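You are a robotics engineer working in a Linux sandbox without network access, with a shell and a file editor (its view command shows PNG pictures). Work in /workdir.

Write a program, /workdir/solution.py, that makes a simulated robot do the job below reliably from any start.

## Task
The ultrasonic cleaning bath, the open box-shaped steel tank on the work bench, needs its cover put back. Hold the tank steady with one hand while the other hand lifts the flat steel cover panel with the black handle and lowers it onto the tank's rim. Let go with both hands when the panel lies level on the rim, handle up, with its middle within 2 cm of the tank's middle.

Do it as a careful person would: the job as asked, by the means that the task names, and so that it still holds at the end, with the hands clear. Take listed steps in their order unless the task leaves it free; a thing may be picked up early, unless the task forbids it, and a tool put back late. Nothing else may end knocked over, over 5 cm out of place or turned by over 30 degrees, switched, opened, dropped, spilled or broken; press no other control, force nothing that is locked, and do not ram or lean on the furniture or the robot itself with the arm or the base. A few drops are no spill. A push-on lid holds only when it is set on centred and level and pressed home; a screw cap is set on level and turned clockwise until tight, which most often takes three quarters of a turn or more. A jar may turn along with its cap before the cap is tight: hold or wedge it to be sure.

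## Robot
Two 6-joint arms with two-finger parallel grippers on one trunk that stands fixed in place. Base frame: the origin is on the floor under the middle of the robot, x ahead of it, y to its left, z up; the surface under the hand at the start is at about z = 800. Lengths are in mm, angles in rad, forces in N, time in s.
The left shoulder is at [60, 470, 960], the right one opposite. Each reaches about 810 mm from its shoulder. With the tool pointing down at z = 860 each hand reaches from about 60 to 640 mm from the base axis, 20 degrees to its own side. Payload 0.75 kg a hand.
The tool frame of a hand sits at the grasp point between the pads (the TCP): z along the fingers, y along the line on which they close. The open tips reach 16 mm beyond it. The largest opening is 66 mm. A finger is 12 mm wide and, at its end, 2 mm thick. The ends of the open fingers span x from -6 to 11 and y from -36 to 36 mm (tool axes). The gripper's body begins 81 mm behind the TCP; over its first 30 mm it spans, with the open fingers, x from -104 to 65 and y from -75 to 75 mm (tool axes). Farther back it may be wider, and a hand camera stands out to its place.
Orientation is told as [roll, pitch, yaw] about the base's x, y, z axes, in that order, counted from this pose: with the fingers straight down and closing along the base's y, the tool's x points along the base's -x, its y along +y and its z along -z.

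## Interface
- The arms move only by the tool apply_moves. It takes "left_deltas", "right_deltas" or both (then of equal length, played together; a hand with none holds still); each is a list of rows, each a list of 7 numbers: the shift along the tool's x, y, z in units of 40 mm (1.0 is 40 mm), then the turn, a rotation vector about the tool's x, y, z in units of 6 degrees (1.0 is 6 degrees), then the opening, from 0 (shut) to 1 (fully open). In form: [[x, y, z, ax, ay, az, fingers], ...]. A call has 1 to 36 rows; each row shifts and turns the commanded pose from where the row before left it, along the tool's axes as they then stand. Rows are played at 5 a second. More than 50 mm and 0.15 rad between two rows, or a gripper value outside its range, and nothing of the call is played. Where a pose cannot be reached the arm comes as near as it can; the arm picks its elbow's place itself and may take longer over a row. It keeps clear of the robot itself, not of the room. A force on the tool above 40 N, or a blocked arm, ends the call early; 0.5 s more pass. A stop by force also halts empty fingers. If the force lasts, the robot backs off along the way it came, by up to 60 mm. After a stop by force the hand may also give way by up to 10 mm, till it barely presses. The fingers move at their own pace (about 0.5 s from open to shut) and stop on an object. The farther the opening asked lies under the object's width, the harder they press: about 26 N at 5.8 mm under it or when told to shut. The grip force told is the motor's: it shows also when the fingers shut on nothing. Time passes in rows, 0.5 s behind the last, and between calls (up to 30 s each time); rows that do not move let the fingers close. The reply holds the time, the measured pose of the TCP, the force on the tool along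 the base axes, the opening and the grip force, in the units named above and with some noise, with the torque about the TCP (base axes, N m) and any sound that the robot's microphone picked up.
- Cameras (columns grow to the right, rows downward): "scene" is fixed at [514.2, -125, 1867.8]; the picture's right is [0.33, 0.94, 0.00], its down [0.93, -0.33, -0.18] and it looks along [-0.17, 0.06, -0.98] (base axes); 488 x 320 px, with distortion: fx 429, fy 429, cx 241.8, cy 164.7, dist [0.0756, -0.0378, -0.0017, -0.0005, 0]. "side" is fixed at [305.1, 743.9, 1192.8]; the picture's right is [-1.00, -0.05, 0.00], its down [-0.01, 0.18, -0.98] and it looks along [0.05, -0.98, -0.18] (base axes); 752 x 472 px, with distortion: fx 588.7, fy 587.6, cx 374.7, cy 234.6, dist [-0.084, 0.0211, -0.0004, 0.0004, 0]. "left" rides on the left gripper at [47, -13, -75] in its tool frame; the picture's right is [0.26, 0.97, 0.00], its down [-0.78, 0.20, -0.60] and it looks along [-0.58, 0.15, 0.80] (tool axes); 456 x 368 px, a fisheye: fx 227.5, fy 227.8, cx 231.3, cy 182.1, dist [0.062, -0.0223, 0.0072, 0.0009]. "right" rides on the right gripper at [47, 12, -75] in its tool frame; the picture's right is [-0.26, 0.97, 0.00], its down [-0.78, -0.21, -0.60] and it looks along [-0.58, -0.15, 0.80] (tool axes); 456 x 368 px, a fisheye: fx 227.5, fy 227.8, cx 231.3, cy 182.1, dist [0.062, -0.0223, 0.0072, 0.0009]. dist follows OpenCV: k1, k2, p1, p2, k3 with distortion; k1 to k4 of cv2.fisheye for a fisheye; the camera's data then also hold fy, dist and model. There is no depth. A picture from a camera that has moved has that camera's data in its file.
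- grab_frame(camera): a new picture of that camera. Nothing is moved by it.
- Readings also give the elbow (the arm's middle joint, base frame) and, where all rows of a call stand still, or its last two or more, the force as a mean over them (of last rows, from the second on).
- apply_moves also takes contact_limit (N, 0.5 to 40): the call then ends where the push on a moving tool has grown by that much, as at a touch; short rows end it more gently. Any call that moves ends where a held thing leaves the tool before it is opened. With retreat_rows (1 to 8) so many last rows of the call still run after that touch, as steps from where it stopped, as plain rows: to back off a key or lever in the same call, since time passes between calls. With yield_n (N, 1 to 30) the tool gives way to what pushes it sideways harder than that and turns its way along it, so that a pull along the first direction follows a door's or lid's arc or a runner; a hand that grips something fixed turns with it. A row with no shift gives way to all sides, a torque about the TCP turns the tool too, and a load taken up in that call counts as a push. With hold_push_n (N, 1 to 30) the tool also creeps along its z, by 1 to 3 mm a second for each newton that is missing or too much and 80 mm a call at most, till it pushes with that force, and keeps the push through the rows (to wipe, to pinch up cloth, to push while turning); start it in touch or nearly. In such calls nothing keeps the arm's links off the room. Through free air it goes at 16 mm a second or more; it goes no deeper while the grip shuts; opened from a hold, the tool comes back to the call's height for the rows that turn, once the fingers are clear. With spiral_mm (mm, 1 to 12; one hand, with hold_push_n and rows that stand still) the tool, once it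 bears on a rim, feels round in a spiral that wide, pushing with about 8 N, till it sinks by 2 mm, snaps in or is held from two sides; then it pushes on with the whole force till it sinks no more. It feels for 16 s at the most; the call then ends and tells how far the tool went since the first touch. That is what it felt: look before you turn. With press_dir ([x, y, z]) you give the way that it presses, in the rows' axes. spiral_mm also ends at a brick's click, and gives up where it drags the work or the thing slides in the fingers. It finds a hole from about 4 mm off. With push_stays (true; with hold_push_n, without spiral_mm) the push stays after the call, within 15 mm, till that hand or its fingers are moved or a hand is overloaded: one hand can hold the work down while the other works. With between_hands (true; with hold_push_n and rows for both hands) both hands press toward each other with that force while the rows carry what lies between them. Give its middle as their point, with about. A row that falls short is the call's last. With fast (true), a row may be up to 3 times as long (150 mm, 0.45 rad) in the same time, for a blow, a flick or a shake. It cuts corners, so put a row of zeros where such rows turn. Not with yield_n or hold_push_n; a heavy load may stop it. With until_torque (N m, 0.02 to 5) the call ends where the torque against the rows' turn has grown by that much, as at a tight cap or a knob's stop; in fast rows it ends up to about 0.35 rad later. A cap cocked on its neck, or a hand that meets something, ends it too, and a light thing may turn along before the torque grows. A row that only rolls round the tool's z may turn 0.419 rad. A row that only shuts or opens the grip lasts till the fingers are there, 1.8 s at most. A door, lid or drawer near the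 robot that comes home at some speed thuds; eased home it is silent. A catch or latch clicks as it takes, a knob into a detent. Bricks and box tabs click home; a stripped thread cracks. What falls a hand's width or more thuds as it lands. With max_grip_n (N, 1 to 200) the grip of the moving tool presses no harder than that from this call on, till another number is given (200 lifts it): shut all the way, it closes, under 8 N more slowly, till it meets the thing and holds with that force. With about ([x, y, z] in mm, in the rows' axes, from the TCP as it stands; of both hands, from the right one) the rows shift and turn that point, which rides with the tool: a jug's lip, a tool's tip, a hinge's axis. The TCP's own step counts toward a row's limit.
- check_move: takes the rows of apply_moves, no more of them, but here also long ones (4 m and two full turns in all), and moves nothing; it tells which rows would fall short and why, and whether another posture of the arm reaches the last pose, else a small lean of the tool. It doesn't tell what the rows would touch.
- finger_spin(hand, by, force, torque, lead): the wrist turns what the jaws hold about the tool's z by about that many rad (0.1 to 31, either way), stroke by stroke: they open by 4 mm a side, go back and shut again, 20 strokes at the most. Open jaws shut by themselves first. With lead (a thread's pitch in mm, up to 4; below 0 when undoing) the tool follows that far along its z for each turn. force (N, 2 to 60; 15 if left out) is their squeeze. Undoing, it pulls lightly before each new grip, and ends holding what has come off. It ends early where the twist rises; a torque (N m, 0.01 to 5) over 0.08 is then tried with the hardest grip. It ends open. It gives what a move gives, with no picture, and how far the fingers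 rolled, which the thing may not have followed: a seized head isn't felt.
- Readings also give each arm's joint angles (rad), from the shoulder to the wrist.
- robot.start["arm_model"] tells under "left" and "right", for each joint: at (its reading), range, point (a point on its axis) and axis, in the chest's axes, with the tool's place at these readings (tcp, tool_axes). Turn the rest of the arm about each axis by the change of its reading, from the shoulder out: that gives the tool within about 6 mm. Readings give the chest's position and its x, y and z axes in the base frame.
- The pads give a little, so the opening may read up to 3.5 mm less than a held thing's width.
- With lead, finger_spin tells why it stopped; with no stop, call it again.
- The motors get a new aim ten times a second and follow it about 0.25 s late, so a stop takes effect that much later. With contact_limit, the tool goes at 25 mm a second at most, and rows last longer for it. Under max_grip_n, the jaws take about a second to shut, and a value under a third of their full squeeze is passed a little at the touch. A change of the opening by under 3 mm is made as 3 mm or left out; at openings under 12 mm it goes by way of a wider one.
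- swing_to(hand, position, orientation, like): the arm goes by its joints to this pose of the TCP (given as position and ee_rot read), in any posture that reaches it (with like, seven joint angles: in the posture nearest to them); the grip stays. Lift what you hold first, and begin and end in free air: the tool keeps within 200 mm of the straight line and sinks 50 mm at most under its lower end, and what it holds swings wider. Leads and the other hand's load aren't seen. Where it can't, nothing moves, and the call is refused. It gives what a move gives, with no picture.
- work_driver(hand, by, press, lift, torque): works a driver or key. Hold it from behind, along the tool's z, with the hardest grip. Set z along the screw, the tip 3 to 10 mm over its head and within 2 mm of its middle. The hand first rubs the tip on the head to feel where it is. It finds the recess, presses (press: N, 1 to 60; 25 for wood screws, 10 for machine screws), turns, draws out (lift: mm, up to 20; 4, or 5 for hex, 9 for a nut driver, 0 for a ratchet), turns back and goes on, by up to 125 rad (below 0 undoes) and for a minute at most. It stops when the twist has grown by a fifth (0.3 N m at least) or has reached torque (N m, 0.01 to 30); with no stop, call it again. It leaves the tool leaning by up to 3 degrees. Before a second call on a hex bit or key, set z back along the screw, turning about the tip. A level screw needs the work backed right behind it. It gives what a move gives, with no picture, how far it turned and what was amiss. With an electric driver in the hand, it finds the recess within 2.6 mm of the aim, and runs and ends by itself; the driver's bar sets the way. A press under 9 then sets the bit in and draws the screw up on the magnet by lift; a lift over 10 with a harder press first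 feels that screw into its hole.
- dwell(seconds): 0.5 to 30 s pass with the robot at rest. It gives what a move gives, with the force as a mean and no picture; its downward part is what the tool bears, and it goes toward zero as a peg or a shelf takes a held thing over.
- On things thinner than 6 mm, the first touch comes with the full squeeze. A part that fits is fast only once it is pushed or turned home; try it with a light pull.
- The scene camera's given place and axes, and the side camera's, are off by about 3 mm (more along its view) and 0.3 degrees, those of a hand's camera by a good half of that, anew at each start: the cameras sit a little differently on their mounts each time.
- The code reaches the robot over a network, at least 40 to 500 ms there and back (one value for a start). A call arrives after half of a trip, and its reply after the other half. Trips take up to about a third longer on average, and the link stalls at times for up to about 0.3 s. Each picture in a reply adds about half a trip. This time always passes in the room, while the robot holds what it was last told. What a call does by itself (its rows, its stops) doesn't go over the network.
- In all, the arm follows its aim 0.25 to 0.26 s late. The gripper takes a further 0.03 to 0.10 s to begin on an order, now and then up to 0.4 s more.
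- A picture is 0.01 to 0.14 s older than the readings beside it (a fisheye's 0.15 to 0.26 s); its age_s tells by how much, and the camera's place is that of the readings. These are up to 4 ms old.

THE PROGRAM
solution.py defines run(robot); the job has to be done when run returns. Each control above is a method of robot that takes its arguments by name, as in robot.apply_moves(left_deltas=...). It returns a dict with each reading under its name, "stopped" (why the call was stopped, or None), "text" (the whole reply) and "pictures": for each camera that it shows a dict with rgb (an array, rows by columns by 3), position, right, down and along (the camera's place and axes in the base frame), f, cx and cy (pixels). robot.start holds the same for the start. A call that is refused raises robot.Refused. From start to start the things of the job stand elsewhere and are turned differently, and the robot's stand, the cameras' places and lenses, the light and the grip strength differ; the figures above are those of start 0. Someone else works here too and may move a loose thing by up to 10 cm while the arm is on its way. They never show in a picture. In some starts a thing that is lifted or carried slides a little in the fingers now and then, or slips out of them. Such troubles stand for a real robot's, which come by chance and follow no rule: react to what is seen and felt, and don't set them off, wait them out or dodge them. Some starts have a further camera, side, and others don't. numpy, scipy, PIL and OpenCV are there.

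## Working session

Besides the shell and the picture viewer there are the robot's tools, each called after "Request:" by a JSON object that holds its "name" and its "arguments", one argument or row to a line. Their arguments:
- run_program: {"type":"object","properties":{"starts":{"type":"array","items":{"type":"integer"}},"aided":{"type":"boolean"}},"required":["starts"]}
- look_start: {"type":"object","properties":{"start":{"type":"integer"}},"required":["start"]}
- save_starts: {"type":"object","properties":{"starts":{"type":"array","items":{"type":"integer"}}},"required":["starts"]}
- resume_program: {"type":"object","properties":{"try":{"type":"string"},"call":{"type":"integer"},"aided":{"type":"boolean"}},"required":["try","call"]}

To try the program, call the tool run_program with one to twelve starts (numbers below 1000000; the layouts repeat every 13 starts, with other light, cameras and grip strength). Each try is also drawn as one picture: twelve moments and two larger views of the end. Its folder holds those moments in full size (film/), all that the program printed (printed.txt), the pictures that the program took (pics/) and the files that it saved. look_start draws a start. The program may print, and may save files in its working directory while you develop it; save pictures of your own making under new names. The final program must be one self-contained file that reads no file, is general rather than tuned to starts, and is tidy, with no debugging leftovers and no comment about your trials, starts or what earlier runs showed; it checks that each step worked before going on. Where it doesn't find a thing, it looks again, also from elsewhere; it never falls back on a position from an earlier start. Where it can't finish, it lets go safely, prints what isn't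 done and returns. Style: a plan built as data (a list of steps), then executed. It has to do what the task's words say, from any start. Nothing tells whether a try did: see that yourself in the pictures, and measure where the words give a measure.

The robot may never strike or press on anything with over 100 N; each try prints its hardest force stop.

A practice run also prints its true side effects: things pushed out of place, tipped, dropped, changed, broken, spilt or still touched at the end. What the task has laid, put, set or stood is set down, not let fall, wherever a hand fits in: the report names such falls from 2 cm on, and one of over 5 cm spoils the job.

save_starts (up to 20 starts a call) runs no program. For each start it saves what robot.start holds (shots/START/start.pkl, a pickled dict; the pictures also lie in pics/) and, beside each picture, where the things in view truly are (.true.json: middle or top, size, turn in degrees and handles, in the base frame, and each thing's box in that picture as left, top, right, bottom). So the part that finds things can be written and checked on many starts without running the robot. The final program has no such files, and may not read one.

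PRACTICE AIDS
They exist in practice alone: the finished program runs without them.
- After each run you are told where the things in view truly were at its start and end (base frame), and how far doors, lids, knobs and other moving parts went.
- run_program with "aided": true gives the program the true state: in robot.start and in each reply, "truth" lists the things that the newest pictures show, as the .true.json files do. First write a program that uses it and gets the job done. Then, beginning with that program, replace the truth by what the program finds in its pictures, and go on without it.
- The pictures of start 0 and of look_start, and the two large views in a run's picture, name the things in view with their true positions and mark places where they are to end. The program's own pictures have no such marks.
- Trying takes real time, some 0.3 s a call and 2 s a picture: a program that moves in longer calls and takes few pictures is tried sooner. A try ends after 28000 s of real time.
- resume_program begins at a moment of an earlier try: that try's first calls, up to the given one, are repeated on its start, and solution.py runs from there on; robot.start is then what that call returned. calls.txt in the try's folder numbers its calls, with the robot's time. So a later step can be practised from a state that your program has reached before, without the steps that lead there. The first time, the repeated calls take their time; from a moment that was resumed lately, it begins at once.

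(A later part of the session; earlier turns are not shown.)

View /workdir/pics/scenes_a.png

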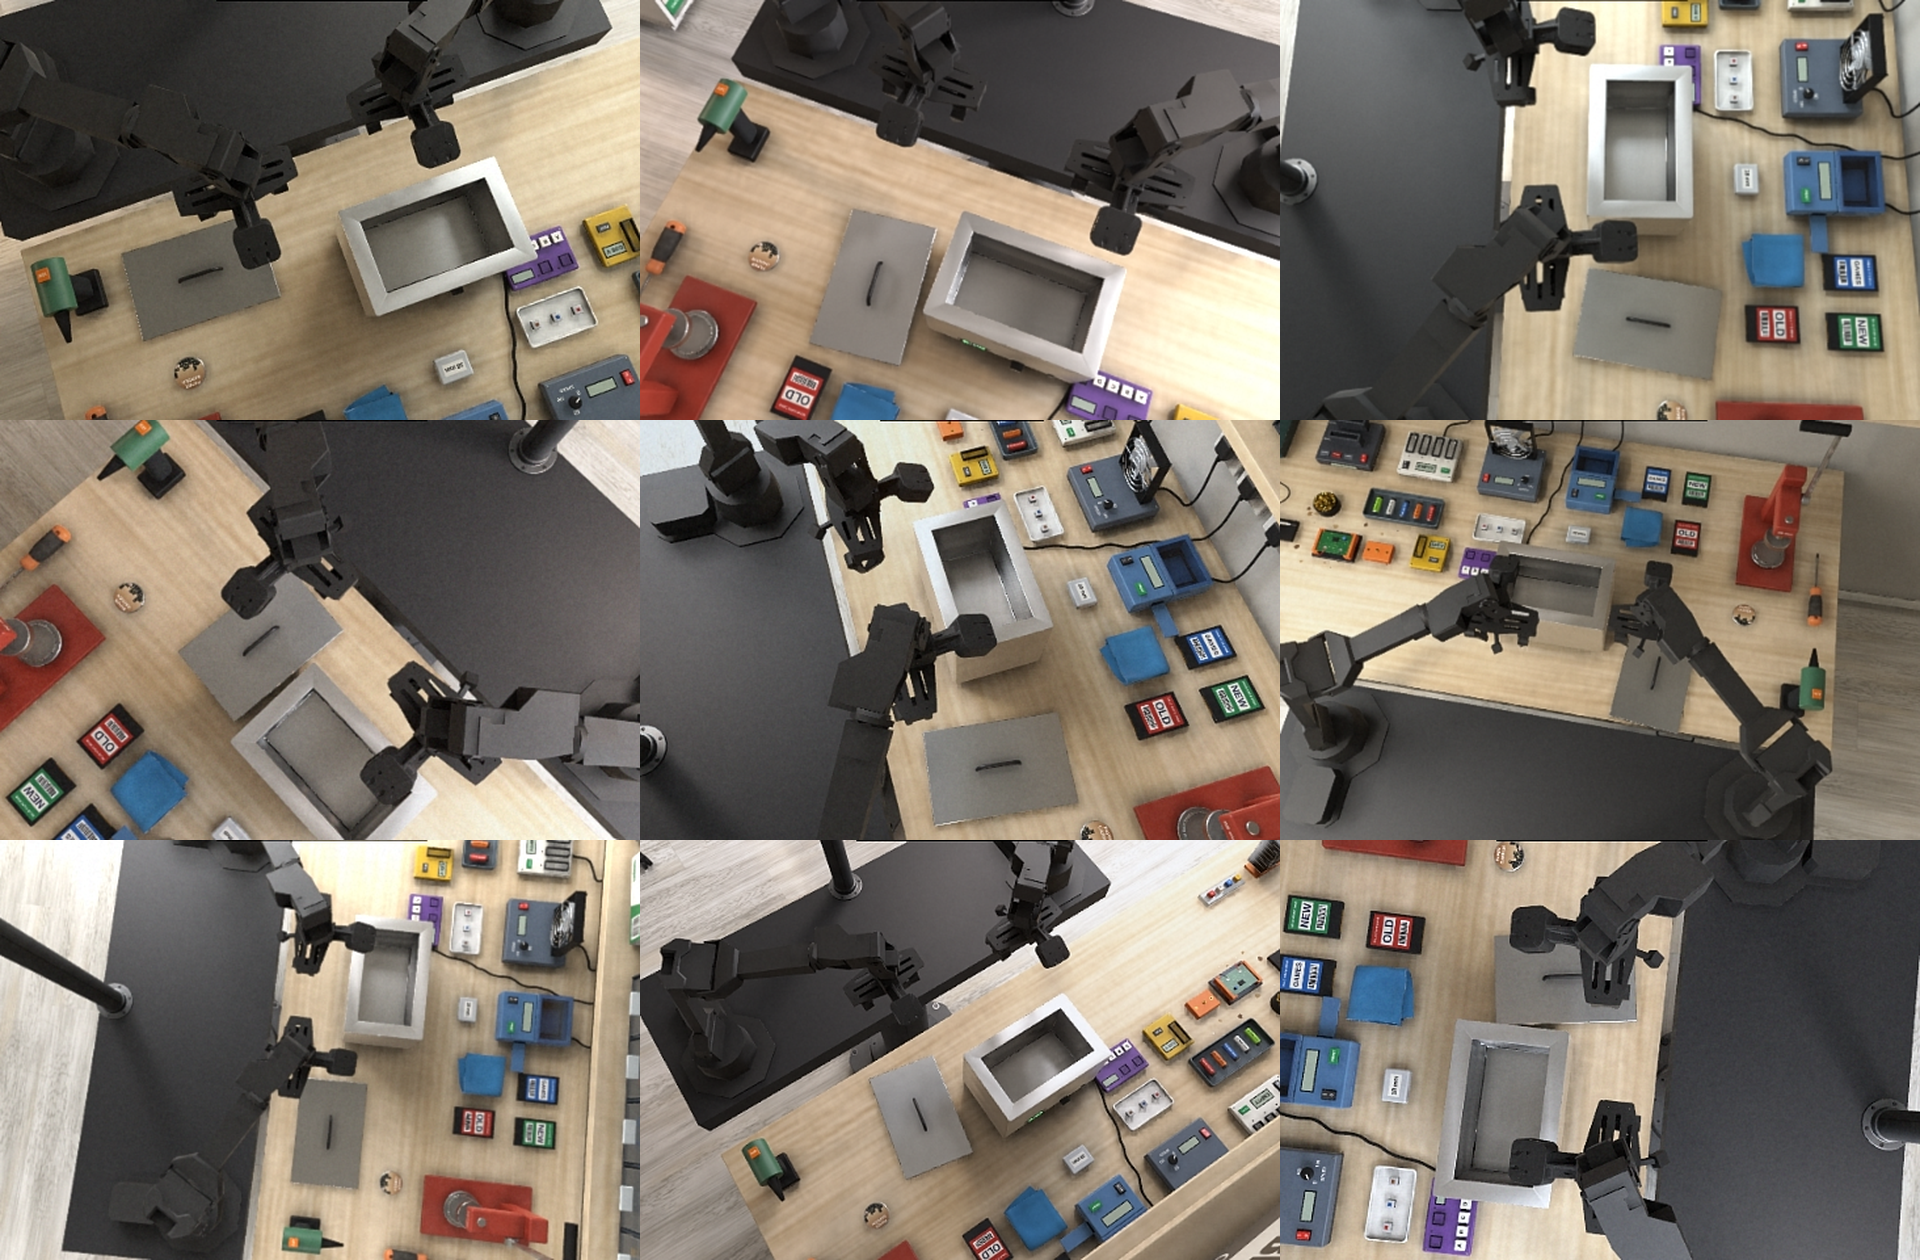

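View /workdir/pics/scenes_b.png

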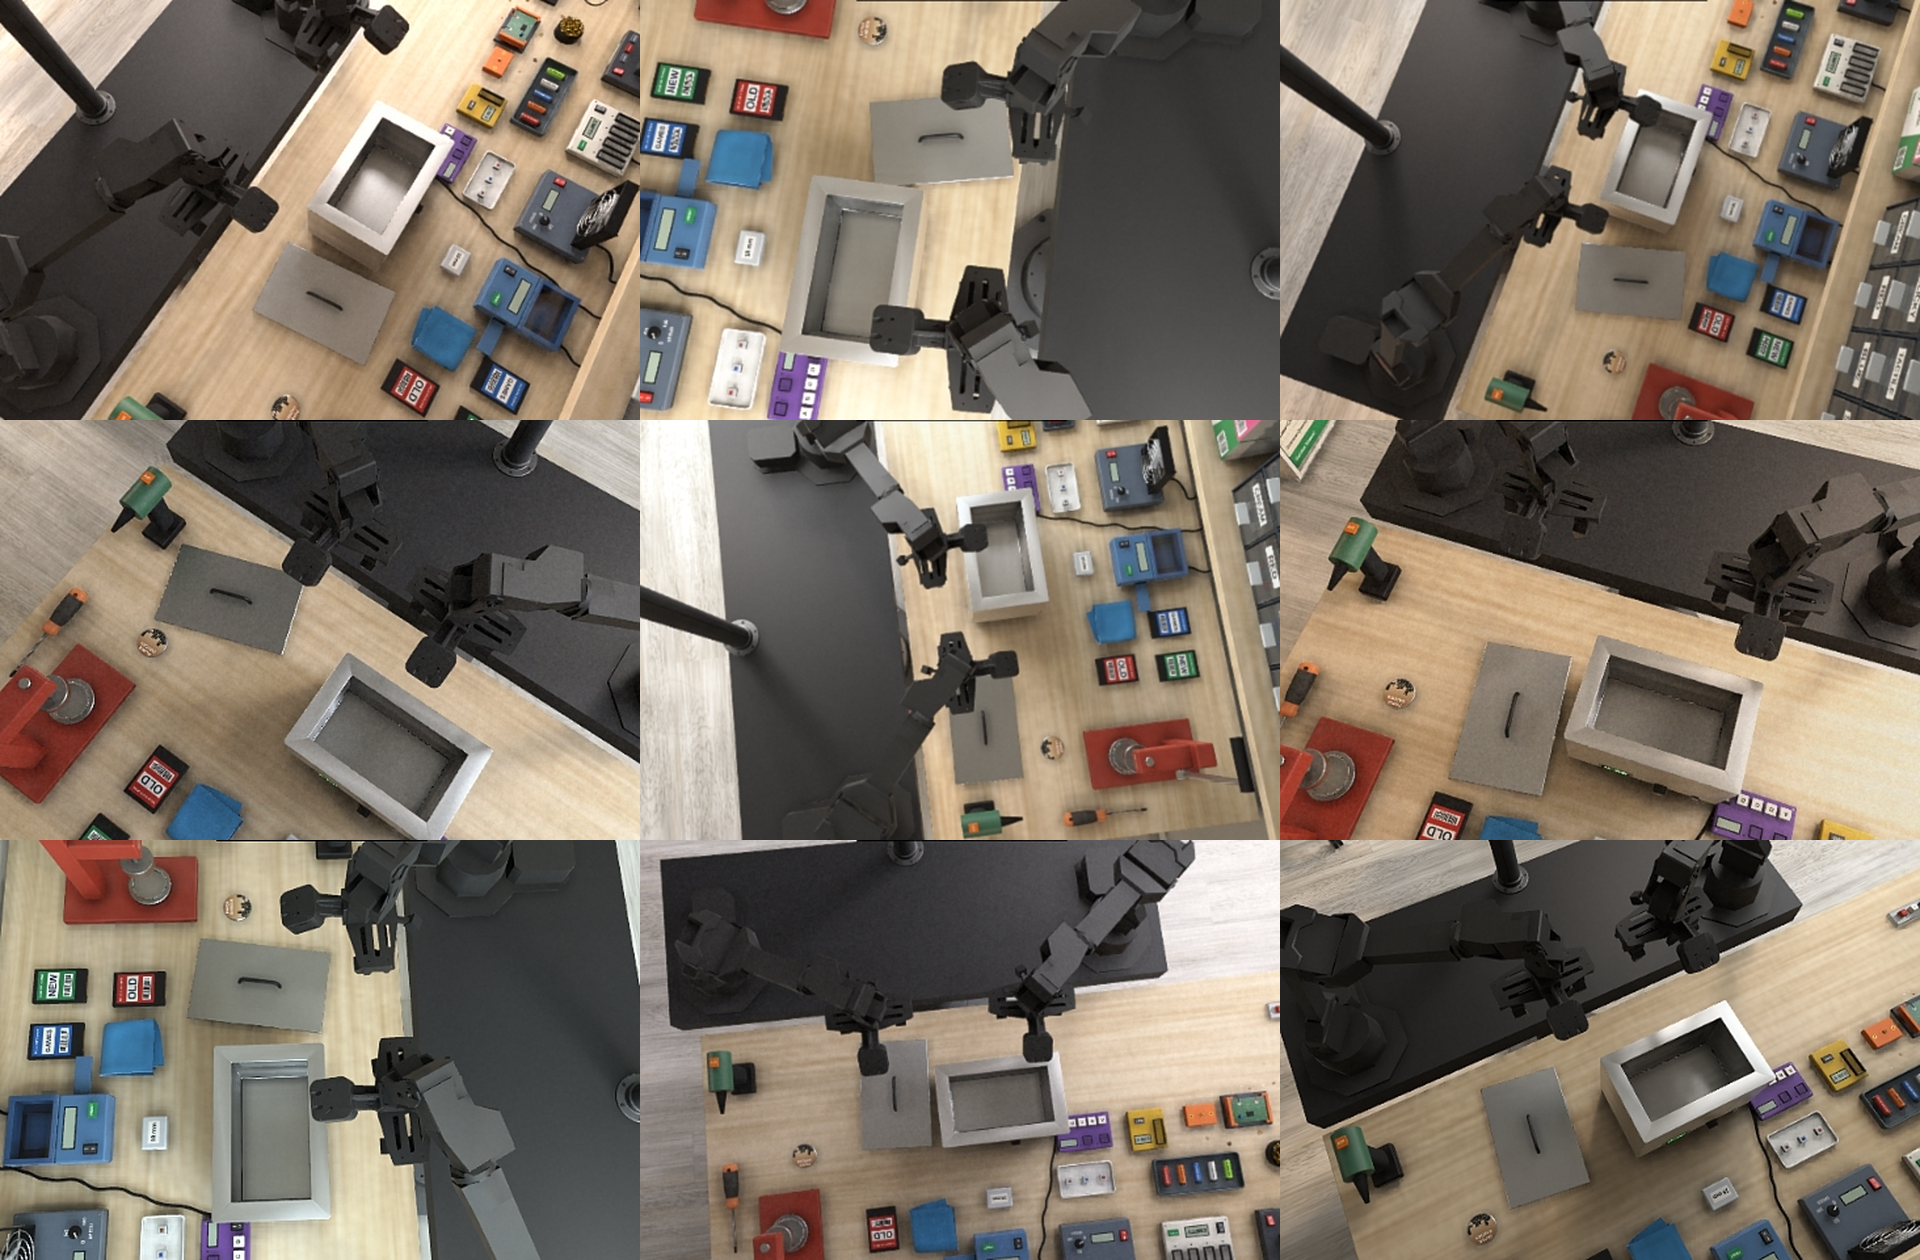

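```bash
cd /workdir; python3 -c "
from PIL import Image
import numpy as np
W=Image.new('RGB',(4*456,3*368))
for i,s in enumerate([1,3,5,7,8,9]):
    for j,c in enumerate(['right','left']):
        im=Image.open(f'shots/{s}/pics/000_{c}.png').resize((456,368))
        W.paste(im,(((i%2)*2+j)*456,(i//2)*368))
W.save('pics/hands_a.png')
W=Image.new('RGB',(3*600,2*377))
for i,s in enumerate([1,2,3,4,5,7]):
    im=Image.open(f'shots/{s}/pics/000_side.png').resize((600,377),Image.LANCZOS)
    W.paste(im,((i%3)*600,(i//3)*377))
W.save('pics/sides_a.png')
import pickle
for s in range(20):
    d=pickle.load(open(f'shots/{s}/start.pkl','rb'))
    print(s,d['pictures']['side']['position'],d['pictures']['side']['rgb'].shape,d['pictures']['right']['rgb'].shape,d['pictures']['right']['f'],d['pictures']['right']['dist'],d['pictures']['scene']['model'])
"
```

```text
0 [ 305.1  743.9 1192.8] (472, 752, 3) (368, 456, 3) 227.5 [ 0.062  -0.0223  0.0072  0.0009] radial
1 [ 500.9 -788.7 1318.3] (472, 752, 3) (368, 456, 3) 227.5 [ 0.062  -0.0223  0.0072  0.0009] radial
2 [ 461.8 -904.5 1234.8] (472, 752, 3) (368, 456, 3) 227.5 [ 0.062  -0.0223  0.0072  0.0009] radial
3 [ 324.7 -705.  1325.7] (472, 752, 3) (368, 456, 3) 227.5 [ 0.062  -0.0223  0.0072  0.0009] radial
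4 [ 641.1 -794.8 1228.2] (472, 752, 3) (368, 456, 3) 227.5 [ 0.062  -0.0223  0.0072  0.0009] radial
5 [  248.  -1181.3  1338.2] (472, 752, 3) (368, 456, 3) 227.5 [ 0.062  -0.0223  0.0072  0.0009] radial
6 [ 443.7 -886.2 1242.5] (472, 752, 3) (368, 456, 3) 227.5 [ 0.062  -0.0223  0.0072  0.0009] radial
7 [ 783.5 -698.9 1277.4] (472, 752, 3) (368, 456, 3) 227.5 [ 0.062  -0.0223  0.0072  0.0009] radial
8 [-292.6 -522.5 1273.3] (472, 752, 3) (368, 456, 3) 227.5 [ 0.062  -0.0223  0.0072  0.0009] radial
9 [ 650.6 -707.6 1256.7] (472, 752, 3) (368, 456, 3) 227.5 [ 0.062  -0.0223  0.0072  0.0009] radial
10 [ 716.9 -759.5 1168. ] (472, 752, 3) (368, 456, 3) 227.5 [ 0.062  -0.0223  0.0072  0.0009] radial
11 [  336.4 -1126.   1349.1] (472, 752, 3) (368, 456, 3) 227.5 [ 0.062  -0.0223  0.0072  0.0009] radial
12 [ 242.  -960.4 1230.4] (472, 752, 3) (368, 456, 3) 227.5 [ 0.062  -0.0223  0.0072  0.0009] radial
13 [ 254.1  720.2 1278.5] (472, 752, 3) (368, 456, 3) 227.5 [ 0.062  -0.0223  0.0072  0.0009] radial
14 [ 143.  -785.7 1169.7] (472, 752, 3) (368, 456, 3) 227.5 [ 0.062  -0.0223  0.0072  0.0009] radial
15 [ 574.  -890.  1233.3] (472, 752, 3) (368, 456, 3) 227.5 [ 0.062  -0.0223  0.0072  0.0009] radial
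16 [ 737.9 -587.9 1337.8] (472, 752, 3) (368, 456, 3) 227.5 [ 0.062  -0.0223  0.0072  0.0009] radial
17 [-215.9  577.  1170.6] (472, 752, 3) (368, 456, 3) 227.5 [ 0.062  -0.0223  0.0072  0.0009] radial
18 [  706.9 -1127.   1274.3] (472, 752, 3) (368, 456, 3) 227.5 [ 0.062  -0.0223  0.0072  0.0009] radial
19 [ 177.  -874.2 1271.4] (472, 752, 3) (368, 456, 3) 227.5 [ 0.062  -0.0223  0.0072  0.0009] radial
```

View /workdir/pics/hands_a.png

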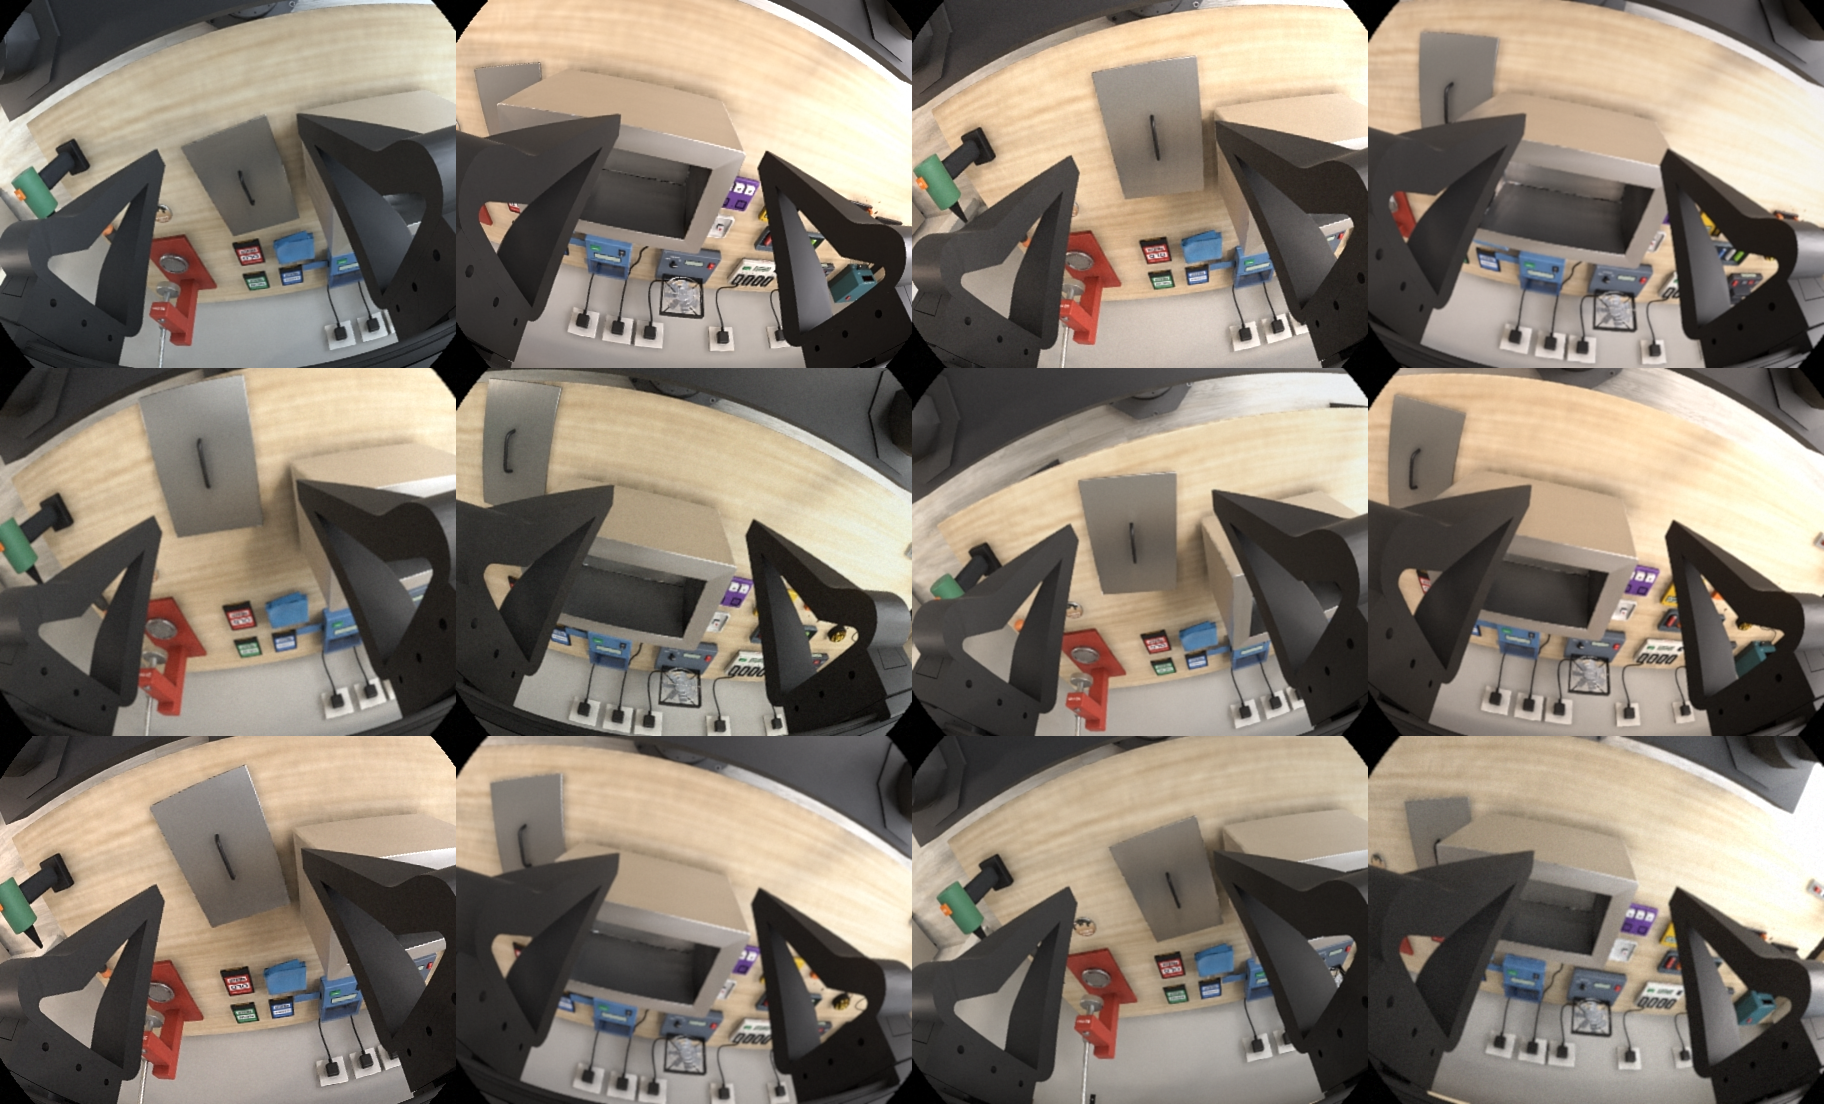

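View /workdir/pics/sides_a.png

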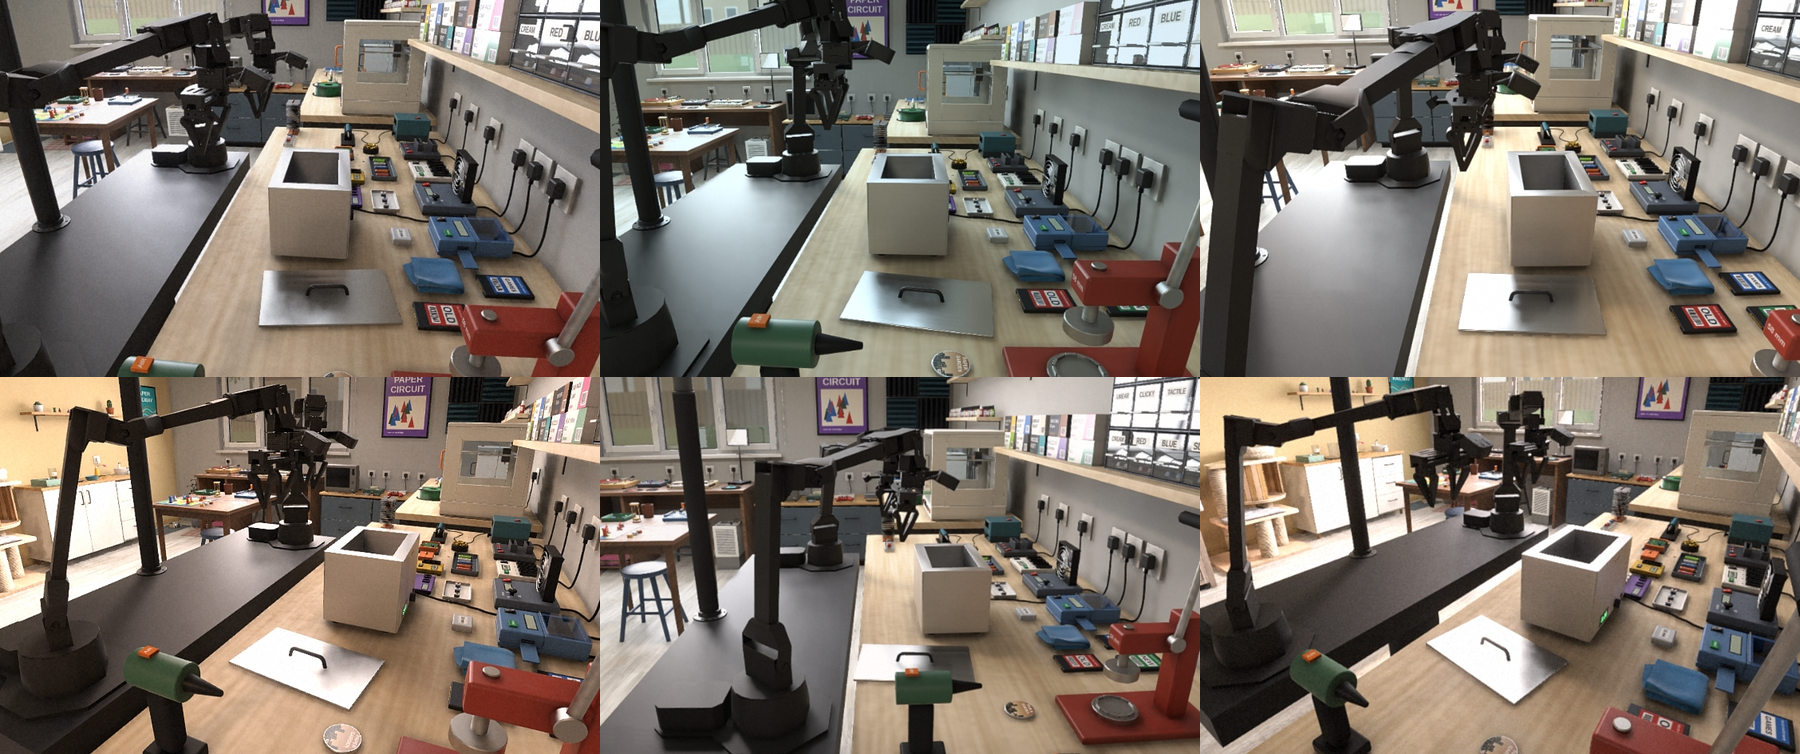

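```bash
mkdir -p /workdir/dev; cd /workdir; cat > dev/lib0.py <<'E'
import numpy as np, pickle, time
from scipy.spatial.transform import Rotation as Rot
np.set_printoptions(precision=1, suppress=True, linewidth=160)
DOWN = np.diag([-1.0, 1.0, -1.0])
def rot_of(rpy): return Rot.from_euler('xyz', rpy).as_matrix() @ DOWN
def rpy_of(R): return Rot.from_matrix(R @ DOWN).as_euler('xyz')
def rows_between(p0,R0,p1,R1,g,n):
    rv=Rot.from_matrix(R0.T@R1).as_rotvec()/n
    rows=[];R=R0
    for i in range(n):
        rows.append([*(R.T@(p1-p0)/n/40),*(rv/np.radians(6)),g]); R=R@Rot.from_rotvec(rv).as_matrix()
    return [[float(v) for v in r] for r in rows]
class Rig:
    def __init__(s,robot):
        s.r=robot; s.last=robot.start
        s.cmd={h:s.pose(h) for h in('left','right')}; s.g={'left':1.0,'right':1.0}
    def pose(s,h): return np.array(s.last[h+'_position'],float),rot_of(s.last[h+'_ee_rot'])
    def show(s,h,tag=''):
        p,R=s.pose(h); c,Rc=s.cmd[h]
        print(tag,h,'t',s.last['time'],'p',p,'err',p-c,'rerr',np.degrees(Rot.from_matrix(R@Rc.T).as_rotvec()),'F',s.last[h+'_wrist_force'],'T',s.last[h+'_wrist_torque'],'gap',s.last[h+'_finger_gap'],s.last[h+'_grasp_force'],'q',s.last[h+'_joint angles'],'stop',s.last['stopped'])
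    def go(s,step=30,rstep=0.12,hold=0,kw={},**T):
        n=1
        for h,(p,R,g) in T.items():
            p0,R0=s.cmd[h]
            n=max(n,int(np.ceil(np.linalg.norm(np.array(p)-p0)/step)),int(np.ceil(Rot.from_matrix(R0.T@R).magnitude()/rstep)))
        a={}
        for h,(p,R,g) in T.items():
            a[h+'_deltas']=rows_between(*s.cmd[h],np.array(p,float),R,g,n)+[[0,0,0,0,0,0,g]]*hold
            s.cmd[h]=(np.array(p,float),R)
        s.last=s.r.apply_moves(**a,**kw)
        for h in T: s.show(h)
        return s.last
def truth(rep,name):
    for t in rep.get('truth',[]):
        if t['name']==name: return t
E
cat > dev/e1.py <<'E'
def run(robot):
    g=Rig(robot)
    print(robot.start.keys()); print(robot.start['truth'])
    tank=truth(robot.start,'ultrasonic bath'); c=np.array(tank['centre'])
    corner=np.array([c[0]-88,c[1]+135,940.])
    d=np.array([1,-1,0])/2**.5
    for pitch in (20,30,45,60):
        R=rot_of([0,-np.radians(90-pitch),-np.pi/4])
        for back in (80,0):
            rows=rows_between(*g.cmd['left'],corner-d*back,R,1.0,1)
            print(pitch,back,robot.check_move(left_deltas=rows))
    r=g.go(left=([260,330,1100],rot_of([0,0,-np.pi/4]),1.0),right=([200,-500,1150],rot_of([0,0,0]),1.0))
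    print(r.keys(),list(r['pictures'])); print(r['text'])
    for i in range(3):
        g.go(left=(*g.cmd['left'],1.0),right=(*g.cmd['right'],1.0))
    R=rot_of([0,-np.radians(50),-np.pi/4])
    r=g.go(left=(corner-d*70+[0,0,60],R,1.0))
    r=g.go(left=(corner-d*50,R,1.0))
    for i in range(2): g.go(left=(*g.cmd['left'],1.0))
    f=robot.grab_frame(camera='scene'); print(f.keys(), f['text'], list(f['pictures']))
    f=robot.grab_frame(camera='side')
    f=robot.grab_frame(camera='left')
    r=g.go(left=(corner+d*20,R,1.0),step=5,kw=dict(contact_limit=5))
    print(r['text'])
    f=robot.grab_frame(camera='scene'); print(truth(f,'ultrasonic bath'))
    f=robot.grab_frame(camera='side')
    f=robot.grab_frame(camera='left')
    r=robot.dwell(seconds=1); print(r['text'])
    r=robot.apply_moves(left_deltas=[[0,0,0,0,0,0,1]]*3); print(r['text'])
    r=robot.apply_moves(left_deltas=[[0,0,0,0,0,0,0]]*6,max_grip_n=8); print(r['text']); print(truth(r,'ultrasonic bath'))
    f=robot.grab_frame(camera='scene'); print(truth(f,'ultrasonic bath'))
    f=robot.grab_frame(camera='side')
    f=robot.grab_frame(camera='left')
    r=robot.dwell(seconds=5); print(r['text'])
E
cat dev/lib0.py dev/e1.py > solution.py
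```

```text
(no output)
```

Request:
{"name": "run_program", "arguments": {
  "starts": [0],
  "aided": true
}}

```text
start 0: the program ran to its end; ended at 29 s after 30 calls; force stops 0; side effects: none; picture: runs/002_start0/film.png
truly, at the start (base frame, mm): ultrasonic bath middle [448.0, 100.0, 890.0], turned 90.0 degrees; bath lid middle [359.0, -299.0, 816.0], turned 88.0 degrees; air duster trigger key middle [300.0, -500.0, 969.0], slid to -0.0 (shut 0.0, open 2.0); ultrasonic bath timer knob middle [544.0, 134.0, 832.0], turned to 0.0 degrees (shut 0.0, open 270.0); air duster middle [342.0, -500.0, 883.0], turned 90.0 degrees; badge blank middle [520.0, -370.0, 803.0], turned -90.0 degrees; macro pad c key middle [516.0, 297.0, 820.0], slid to -0.0 (shut 0.0, open 4.0); macro pad b key middle [516.0, 321.0, 820.0], slid to -0.0 (shut 0.0, open 4.0); macro pad middle [540.0, 300.0, 810.0], turned -90.0 degrees; macro pad a key middle [516.0, 345.0, 820.0], slid to -0.0 (shut 0.0, open 4.0)
truly, at the end (base frame, mm): ultrasonic bath middle [448.0, 100.0, 890.0], turned 90.0 degrees; bath lid middle [359.0, -299.0, 816.0], turned 88.0 degrees; air duster trigger key middle [300.0, -500.0, 969.0], slid to -0.0 (shut 0.0, open 2.0); macro pad d key middle [516.0, 273.0, 820.0], slid to -0.0 (shut 0.0, open 4.0); macro pad c key middle [516.0, 297.0, 820.0], slid to -0.0 (shut 0.0, open 4.0); macro pad power switch middle [519.0, 248.0, 818.0], turned to -0.0 degrees (shut 0.0, open 24.0); macro pad b key middle [516.0, 321.0, 820.0], slid to -0.0 (shut 0.0, open 4.0); macro pad a key middle [516.0, 345.0, 820.0], slid to -0.0 (shut 0.0, open 4.0); macro pad middle [540.0, 300.0, 810.0], turned -90.0 degrees; ultrasonic bath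 timer knob middle [544.0, 134.0, 832.0], turned to 0.0 degrees (shut 0.0, open 270.0); air duster middle [342.0, -500.0, 883.0], turned 90.0 degrees; battery tester test key middle [528.0, 432.0, 822.0], slid to -0.0 (shut 0.0, open 2.0); battery tester middle [550.0, 450.0, 814.0], turned -90.0 degrees; key switch middle [650.0, 250.0, 810.0], turned -90.0 degrees; key switch middle [650.0, 290.0, 810.0], turned -90.0 degrees; switch tray middle [650.0, 290.0, 806.0], turned -90.0 degrees
truly, parts that move: air duster trigger key slides from 0 (shut) to 2 (open) mm: -0 at the start, -0 to -0 on the way, -0 at the end; ultrasonic bath timer knob turns from 0 (shut) to 270 (open) degrees: 0 at the start, 0 to 0 on the way, 0 at the end; macro pad c key slides from 0 (shut) to 4 (open) mm: -0 at the start, -0 to -0 on the way, -0 at the end; macro pad b key slides from 0 (shut) to 4 (open) mm: -0 at the start, -0 to -0 on the way, -0 at the end; macro pad a key slides from 0 (shut) to 4 (open) mm: -0 at the start, -0 to -0 on the way, -0 at the end; battery tester test key slides from 0 (shut) to 2 (open) mm: -0 at the start, -0 to -0 on the way, -0 at the end; macro pad d key slides from 0 (shut) to 4 (open) mm: -0 at the start, -0 to -0 on the way, -0 at the end; macro pad power switch turns from 0 (shut) to 24 (open) degrees: -0 at the start, -0 to -0 on the way, -0 at the end
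618, 1.546, 0.201, -1.703]
left_elbow: [20.8, 492.8, 1263.0]
right_position: [202.2, -502.2, 1149.4]
right_ee_rot: [0.016, 0.003, -0.002]
right_wrist_force: [0.0, 0.1, -0.1]
right_mean force: [0.14, -0.29, -0.57]
right_wrist_torque: [0.05, -0.06, 0.02]
right_finger_gap: 66.0
right_grasp_force: 0.0
right_joint angles: [-0.243, -0.639, 0.0, 1.824, 0.016, 1.963, -0.236]
right_elbow: [-67.0, -438.9, 1236.1]
left joints allow a turn about the tool's z of: [1.396, -4.712]
chest position: [0.1, -0.1, 960.0]
chest axes: [[1.0, 0.0, 0.0], [0.0, 1.0, 0.0], [0.0, 0.0, 1.0]]
time: 22.9
left_position: [326.2, 267.5, 940.8]
left_ee_rot: [-0.014, -0.878, -0.773]
left_wrist_force: [3.6, 0.8, 0.7]
left_mean force: [4.19, -0.83, -0.13]
left_wrist_torque: [-0.17, 0.12, -0.32]
left_finger_gap: 0.0
left_grasp_force: 0.0
left_joint angles: [0.534, -0.344, 0.0, 2.62, 1.545, 0.195, -1.698]
left_elbow: [20.8, 492.8, 1263.0]
right_position: [202.2, -502.2, 1149.4]
right_ee_rot: [0.016, 0.003, -0.002]
right_wrist_force: [-0.4, -0.4, 0.0]
right_mean force: [0.06, -0.46, -0.32]
right_wrist_torque: [0.02, -0.03, 0.0]
right_finger_gap: 66.0
right_grasp_force: 0.0
right_joint angles: [-0.243, -0.639, 0.0, 1.824, 0.016, 1.963, -0.236]
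right_elbow: [-67.0, -438.9, 1236.1]
left joints allow a turn about the tool's z of: [1.396, -4.712]
chest position: [0.1, -0.1, 960.0]
chest axes: [[1.0, 0.0, 0.0], [0.0, 1.0, 0.0], [0.0, 0.0, 1.0]]
{'name': 'ultrasonic bath', 'centre': [448.0, 100.0, 890.0], 'size': [270.0, 176.0, 180.0], 'yaw': 90.0, 'tilt': 0, 'foot_top_z': [800.0, 980.0]}
{'name': 'ultrasonic bath', 'centre': [448.0, 100.0, 890.0], 'size': [270.0, 176.0, 180.0], 'yaw': 90.0, 'tilt': 0, 'foot_top_z': [800.0, 980.0]}
time: 29.1
left_position: [326.0, 267.7, 940.7]
left_ee_rot: [-0.012, -0.878, -0.773]
left_wrist_force: [3.1, 0.6, 1.1]
left_mean force: [3.42, 0.72, 0.43]
left_wrist_torque: [-0.1, 0.07, -0.26]
left_finger_gap: 0.0
left_grasp_force: 0.0
left_joint angles: [0.536, -0.344, 0.0, 2.62, 1.545, 0.194, -1.698]
left_elbow: [20.9, 493.0, 1262.1]
right_position: [202.2, -502.2, 1149.5]
right_ee_rot: [0.016, 0.003, -0.002]
right_wrist_force: [0.2, -0.1, -0.1]
right_mean force: [0.07, -0.26, -0.14]
right_wrist_torque: [0.02, -0.04, 0.01]
right_finger_gap: 66.0
right_grasp_force: 0.1
right_joint angles: [-0.243, -0.639, 0.0, 1.824, 0.016, 1.963, -0.236]
right_elbow: [-67.0, -438.9, 1236.1]
chest position: [0.1, -0.1, 960.0]
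chest axes: [[1.0, 0.0, 0.0], [0.0, 1.0, 0.0], [0.0, 0.0, 1.0]]
```

```bash
cd /workdir; ls runs/002_start0 runs/002_start0/*/; cat runs/002_start0/calls.txt | cut -c1-150; grep -v '^right_\|^chest\|elbow' runs/002_start0/printed.txt | cut -c1-420 | head -90
```

```text
runs/002_start0:
calls.txt
film
film.png
pics
printed.txt
solution.py

runs/002_start0/film/:
00_0s.png
01_5s.png
02_5s.png
03_10s.png
04_12s.png
05_14s.png
06_14s.png
07_23s.png
08_23s.png
09_29s.png
10_29s.png
11_29s.png

runs/002_start0/pics/:
000_left.json
000_left.png
000_right.json
000_right.png
000_scene.json
000_scene.png
000_side.json
000_side.png
019_scene.json
019_scene.png
020_side.json
020_side.png
021_left.json
021_left.png
023_scene.json
023_scene.png
024_side.json
024_side.png
025_left.json
025_left.png
030_scene.json
030_scene.png
031_side.json
031_side.png
032_left.json
032_left.png
1 0.1 s check_move
2 0.2 s check_move
3 0.3 s check_move
4 0.5 s check_move
5 0.6 s check_move
6 0.7 s check_move
7 0.8 s check_move
8 1.0 s check_move
9 4.2 s apply_moves
10 5.0 s apply_moves
11 5.9 s apply_moves
12 6.7 s apply_moves
13 8.9 s apply_moves
14 10.3 s apply_moves
15 11.1 s apply_moves
16 11.9 s apply_moves
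17 12.1 s grab_frame
18 12.2 s grab_frame
19 12.4 s grab_frame
20 13.6 s apply_moves
21 13.8 s grab_frame
22 14.0 s grab_frame
23 14.2 s grab_frame
24 15.8 s dwell
25 17.1 s apply_moves
26 22.9 s apply_moves
27 23.0 s grab_frame
28 23.2 s grab_frame
29 23.4 s grab_frame
30 29.1 s dwell
[{'name': 'ultrasonic bath', 'centre': [448.0, 100.0, 890.0], 'size': [270.0, 176.0, 180.0], 'yaw': 90.0, 'tilt': 0, 'foot_top_z': [800.0, 980.0]}, {'name': 'bath lid', 'centre': [359.0, -299.0, 816.0], 'size': [262.0, 168.0, 31.0], 'yaw': 88.0, 'tilt': 0, 'foot_top_z': [800.0, 831.0], 'handles': [[359.0, -299.0, 826.0]]}, {'name': 'air duster trigger key', 'centre': [300.0, -500.0, 969.0], 'moves': 'slides', 'axis':
20 80 {'stopped': None, 'text': "left hand would fall short: row 1 (row 1: the arm can't take that pose from this posture; short by 57.0 mm and 0.297 rad; another posture of the arm reaches the last pose)", 'left hand would fall short': "row 1 (row 1: the arm can't take that pose from this posture; short by 57.0 mm and 0.297 rad; another posture of the arm reaches the last pose)", 'truth': [{'name': 'ultrasonic bath'
20 0 {'stopped': None, 'text': "left hand would fall short: row 1 (row 1: the arm can't take that pose from this posture; short by 52.0 mm and 0.314 rad; another posture of the arm reaches the last pose)", 'left hand would fall short': "row 1 (row 1: the arm can't take that pose from this posture; short by 52.0 mm and 0.314 rad; another posture of the arm reaches the last pose)", 'truth': [{'name': 'ultrasonic bath',
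30 80 {'stopped': None, 'text': "left hand would fall short: row 1 (row 1: the arm can't take that pose from this posture; short by 37.0 mm and 0.175 rad; another posture of the arm reaches the last pose)", 'left hand would fall short': "row 1 (row 1: the arm can't take that pose from this posture; short by 37.0 mm and 0.175 rad; another posture of the arm reaches the last pose)", 'truth': [{'name': 'ultrasonic bath'
30 0 {'stopped': None, 'text': 'every row is in reach', 'every row is in reach': '', 'truth': [{'name': 'ultrasonic bath', 'centre': [448.0, 100.0, 890.0], 'size': [270.0, 176.0, 180.0], 'yaw': 90.0, 'tilt': 0, 'foot_top_z': [800.0, 980.0]}, {'name': 'bath lid', 'centre': [359.0, -299.0, 816.0], 'size': [262.0, 168.0, 31.0], 'yaw': 88.0, 'tilt': 0, 'foot_top_z': [800.0, 831.0], 'handles': [[359.0, -299.0, 826.0]]}, {
45 80 {'stopped': None, 'text': 'every row is in reach', 'every row is in reach': '', 'truth': [{'name': 'ultrasonic bath', 'centre': [448.0, 100.0, 890.0], 'size': [270.0, 176.0, 180.0], 'yaw': 90.0, 'tilt': 0, 'foot_top_z': [800.0, 980.0]}, {'name': 'bath lid', 'centre': [359.0, -299.0, 816.0], 'size': [262.0, 168.0, 31.0], 'yaw': 88.0, 'tilt': 0, 'foot_top_z': [800.0, 831.0], 'handles': [[359.0, -299.0, 826.0]]}, 
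45 0 {'stopped': None, 'text': 'every row is in reach', 'every row is in reach': '', 'truth': [{'name': 'ultrasonic bath', 'centre': [448.0, 100.0, 890.0], 'size': [270.0, 176.0, 180.0], 'yaw': 90.0, 'tilt': 0, 'foot_top_z': [800.0, 980.0]}, {'name': 'bath lid', 'centre': [359.0, -299.0, 816.0], 'size': [262.0, 168.0, 31.0], 'yaw': 88.0, 'tilt': 0, 'foot_top_z': [800.0, 831.0], 'handles': [[359.0, -299.0, 826.0]]}, {
60 80 {'stopped': None, 'text': 'every row is in reach', 'every row is in reach': '', 'truth': [{'name': 'ultrasonic bath', 'centre': [448.0, 100.0, 890.0], 'size': [270.0, 176.0, 180.0], 'yaw': 90.0, 'tilt': 0, 'foot_top_z': [800.0, 980.0]}, {'name': 'bath lid', 'centre': [359.0, -299.0, 816.0], 'size': [262.0, 168.0, 31.0], 'yaw': 88.0, 'tilt': 0, 'foot_top_z': [800.0, 831.0], 'handles': [[359.0, -299.0, 826.0]]}, 
60 0 {'stopped': None, 'text': 'every row is in reach', 'every row is in reach': '', 'truth': [{'name': 'ultrasonic bath', 'centre': [448.0, 100.0, 890.0], 'size': [270.0, 176.0, 180.0], 'yaw': 90.0, 'tilt': 0, 'foot_top_z': [800.0, 980.0]}, {'name': 'bath lid', 'centre': [359.0, -299.0, 816.0], 'size': [262.0, 168.0, 31.0], 'yaw': 88.0, 'tilt': 0, 'foot_top_z': [800.0, 831.0], 'handles': [[359.0, -299.0, 826.0]]}, {
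 left t 4.2 p [ 262.  329. 1100.] err [ 2. -1.  0.] rerr [-0.5  0.1  0.1] F [8.4, -6.4, 6.1] T [-0.1, -0.25, 0.02] gap 66.0 0.1 q [0.604, -0.367, 0.0, 1.808, 0.009, 1.696, -0.18] stop None
 right t 4.2 p [ 203.  -501.1 1147.5] err [ 3.  -1.1 -2.5] rerr [0.9 0.5 0.1] F [3.7, -0.6, -3.0] T [-0.16, -0.26, -0.03] gap 66.0 0.1 q [-0.234, -0.635, 0.0, 1.829, 0.014, 1.962, -0.23] stop None
time: 4.2
left_position: [262.0, 329.0, 1100.0]
left_ee_rot: [-0.007, -0.005, -0.784]
left_wrist_force: [8.4, -6.4, 6.1]
left_wrist_torque: [-0.1, -0.25, 0.02]
left_finger_gap: 66.0
left_grasp_force: 0.1
left_joint angles: [0.604, -0.367, 0.0, 1.808, 0.009, 1.696, -0.18]
left joints allow a turn about the tool's z of: [2.793, -3.142]
right joints allow a turn about the tool's z of: [3.316, -2.793]
 left t 5.0 p [ 261.7  329.5 1099.8] err [ 1.7 -0.5 -0.2] rerr [-0.4  0.2  0.1] F [9.1, -6.8, 5.6] T [-0.07, -0.22, 0.03] gap 66.0 0.1 q [0.602, -0.367, 0.0, 1.812, 0.009, 1.696, -0.182] stop None
 right t 5.0 p [ 202.5 -502.1 1148. ] err [ 2.5 -2.1 -2. ] rerr [ 0.9  0.4 -0.1] F [3.2, 1.7, -5.7] T [-0.17, -0.29, -0.06] gap 66.0 0.0 q [-0.243, -0.637, 0.0, 1.827, 0.016, 1.962, -0.236] stop None
 left t 5.9 p [ 261.5  329.5 1099.5] err [ 1.5 -0.5 -0.5] rerr [-0.4  0.2  0.1] F [9.1, -8.0, 6.0] T [-0.02, -0.23, 0.03] gap 66.0 0.0 q [0.602, -0.368, 0.0, 1.812, 0.009, 1.696, -0.182] stop None
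 right t 5.9 p [ 202.4 -502.1 1148.2] err [ 2.4 -2.1 -1.8] rerr [ 0.9  0.4 -0.1] F [3.1, 1.3, -4.5] T [-0.15, -0.29, -0.05] gap 66.0 0.0 q [-0.243, -0.637, 0.0, 1.827, 0.016, 1.962, -0.236] stop None
 left t 6.7 p [ 261.4  329.6 1099.5] err [ 1.4 -0.4 -0.5] rerr [-0.4  0.2  0.1] F [9.8, -7.8, 5.1] T [-0.05, -0.23, 0.04] gap 66.0 0.1 q [0.602, -0.368, 0.0, 1.812, 0.009, 1.696, -0.182] stop None
 right t 6.7 p [ 202.4 -502.1 1148.3] err [ 2.4 -2.1 -1.7] rerr [ 0.9  0.4 -0.1] F [3.9, 1.7, -3.6] T [-0.15, -0.31, -0.11] gap 66.0 0.0 q [-0.243, -0.637, 0.0, 1.827, 0.016, 1.962, -0.236] stop None
 left t 8.9 p [ 309.4  284.7 1002.8] err [-1.1  0.2  2.8] rerr [-0.3 -0.1 -0.5] F [5.2, -3.8, 4.0] T [0.07, 0.2, -0.12] gap 66.0 0.1 q [0.485, -0.59, 0.0, 2.543, 0.634, 0.41, -0.792] stop None
 left t 10.3 p [326.3 267.8 947.1] err [ 1.7 -2.6  7.1] rerr [-1.1 -0.9 -0.3] F [2.8, 2.3, 3.0] T [-0.15, 0.15, -0.32] gap 66.0 0.1 q [0.527, -0.363, 0.0, 2.62, 1.538, 0.206, -1.702] stop None
 left t 11.1 p [326.6 267.7 946.6] err [ 2.  -2.7  6.6] rerr [-1.3 -0.7 -0.1] F [2.4, 2.2, 2.5] T [-0.19, 0.12, -0.32] gap 66.0 0.0 q [0.527, -0.361, 0.0, 2.62, 1.552, 0.204, -1.71] stop None
 left t 11.9 p [326.5 267.8 946.3] err [ 1.9 -2.6  6.3] rerr [-1.2 -0.6 -0.1] F [2.1, 1.7, 3.2] T [-0.17, 0.1, -0.29] gap 66.0 0.2 q [0.527, -0.361, 0.0, 2.621, 1.552, 0.204, -1.71] stop None
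dict_keys(['stopped', 'text', 'taken', 'truth', 'pictures']) taken ['scene']
 left t 13.6 p [325.8 267.2 940.5] err [-48.3  46.3   0.5] rerr [-0.4  0.3 -0.1] F [3.4, -4.1, -0.1] T [0.09, -0.05, 0.0] gap 66.0 0.1 q [0.532, -0.342, 0.0, 2.616, 1.511, 0.201, -1.67] stop stopped in row 2 (left hand): the force on the tool changed by as much as was asked; the commanded pose now lies on the row's line, as far along as the tool got
time: 13.6
left_position: [325.8, 267.2, 940.5]
left_ee_rot: [-0.014, -0.874, -0.777]
left_wrist_force: [3.4, -4.1, -0.1]
left_wrist_torque: [0.09, -0.05, 0.0]
left_finger_gap: 66.0
left_grasp_force: 0.1
left_joint angles: [0.532, -0.342, 0.0, 2.616, 1.511, 0.201, -1.67]
left joints allow a turn about the tool's z of: [1.396, -4.712]
stopped in row 2 (left hand): the force on the tool changed by as much as was asked; the commanded pose now lies on the row's line, as far along as the tool got
{'name': 'ultrasonic bath', 'centre': [448.0, 100.0, 890.0], 'size': [270.0, 176.0, 180.0], 'yaw': 90.0, 'tilt': 0, 'foot_top_z': [800.0, 980.0]}
time: 15.8
left_position: [326.5, 267.1, 941.3]
left_ee_rot: [-0.014, -0.879, -0.775]
left_wrist_force: [4.3, -1.5, 1.4]
left_mean force: [4.53, -2.63, 0.62]
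left_wrist_torque: [-0.02, 0.01, -0.13]
left_finger_gap: 66.0
left_grasp_force: 0.0
left_joint angles: [0.532, -0.342, 0.0, 2.618, 1.546, 0.201, -1.703]
time: 17.1
left_position: [326.4, 267.1, 941.2]
left_ee_rot: [-0.014, -0.879, -0.775]
left_wrist_force: [3.8, -2.1, 1.7]
left_mean force: [4.17, -1.98, 0.71]
left_wrist_torque: [-0.03, 0.01, -0.09]
left_finger_gap: 66.0
left_grasp_force: 0.1
left_joint angles: [0.532, -0.344, 0.0, 2.618, 1.546, 0.201, -1.703]
left joints allow a turn about the tool's z of: [1.396, -4.712]
time: 22.9
left_position: [326.2, 267.5, 940.8]
left_ee_rot: [-0.014, -0.878, -0.773]
left_wrist_force: [3.6, 0.8, 0.7]
left_mean force: [4.19, -0.83, -0.13]
left_wrist_torque: [-0.17, 0.12, -0.32]
left_finger_gap: 0.0
left_grasp_force: 0.0
left_joint angles: [0.534, -0.344, 0.0, 2.62, 1.545, 0.195, -1.698]
left joints allow a turn about the tool's z of: [1.396, -4.712]
{'name': 'ultrasonic bath', 'centre': [448.0, 100.0, 890.0], 'size': [270.0, 176.0, 180.0], 'yaw': 90.0, 'tilt': 0, 'foot_top_z': [800.0, 980.0]}
{'name': 'ultrasonic bath', 'centre': [448.0, 100.0, 890.0], 'size': [270.0, 176.0, 180.0], 'yaw': 90.0, 'tilt': 0, 'foot_top_z': [800.0, 980.0]}
time: 29.1
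left_position: [326.0, 267.7, 940.7]
left_ee_rot: [-0.012, -0.878, -0.773]
left_wrist_force: [3.1, 0.6, 1.1]
left_mean force: [3.42, 0.72, 0.43]
left_wrist_torque: [-0.1, 0.07, -0.26]
left_finger_gap: 0.0
left_grasp_force: 0.0
left_joint angles: [0.536, -0.344, 0.0, 2.62, 1.545, 0.194, -1.698]
```

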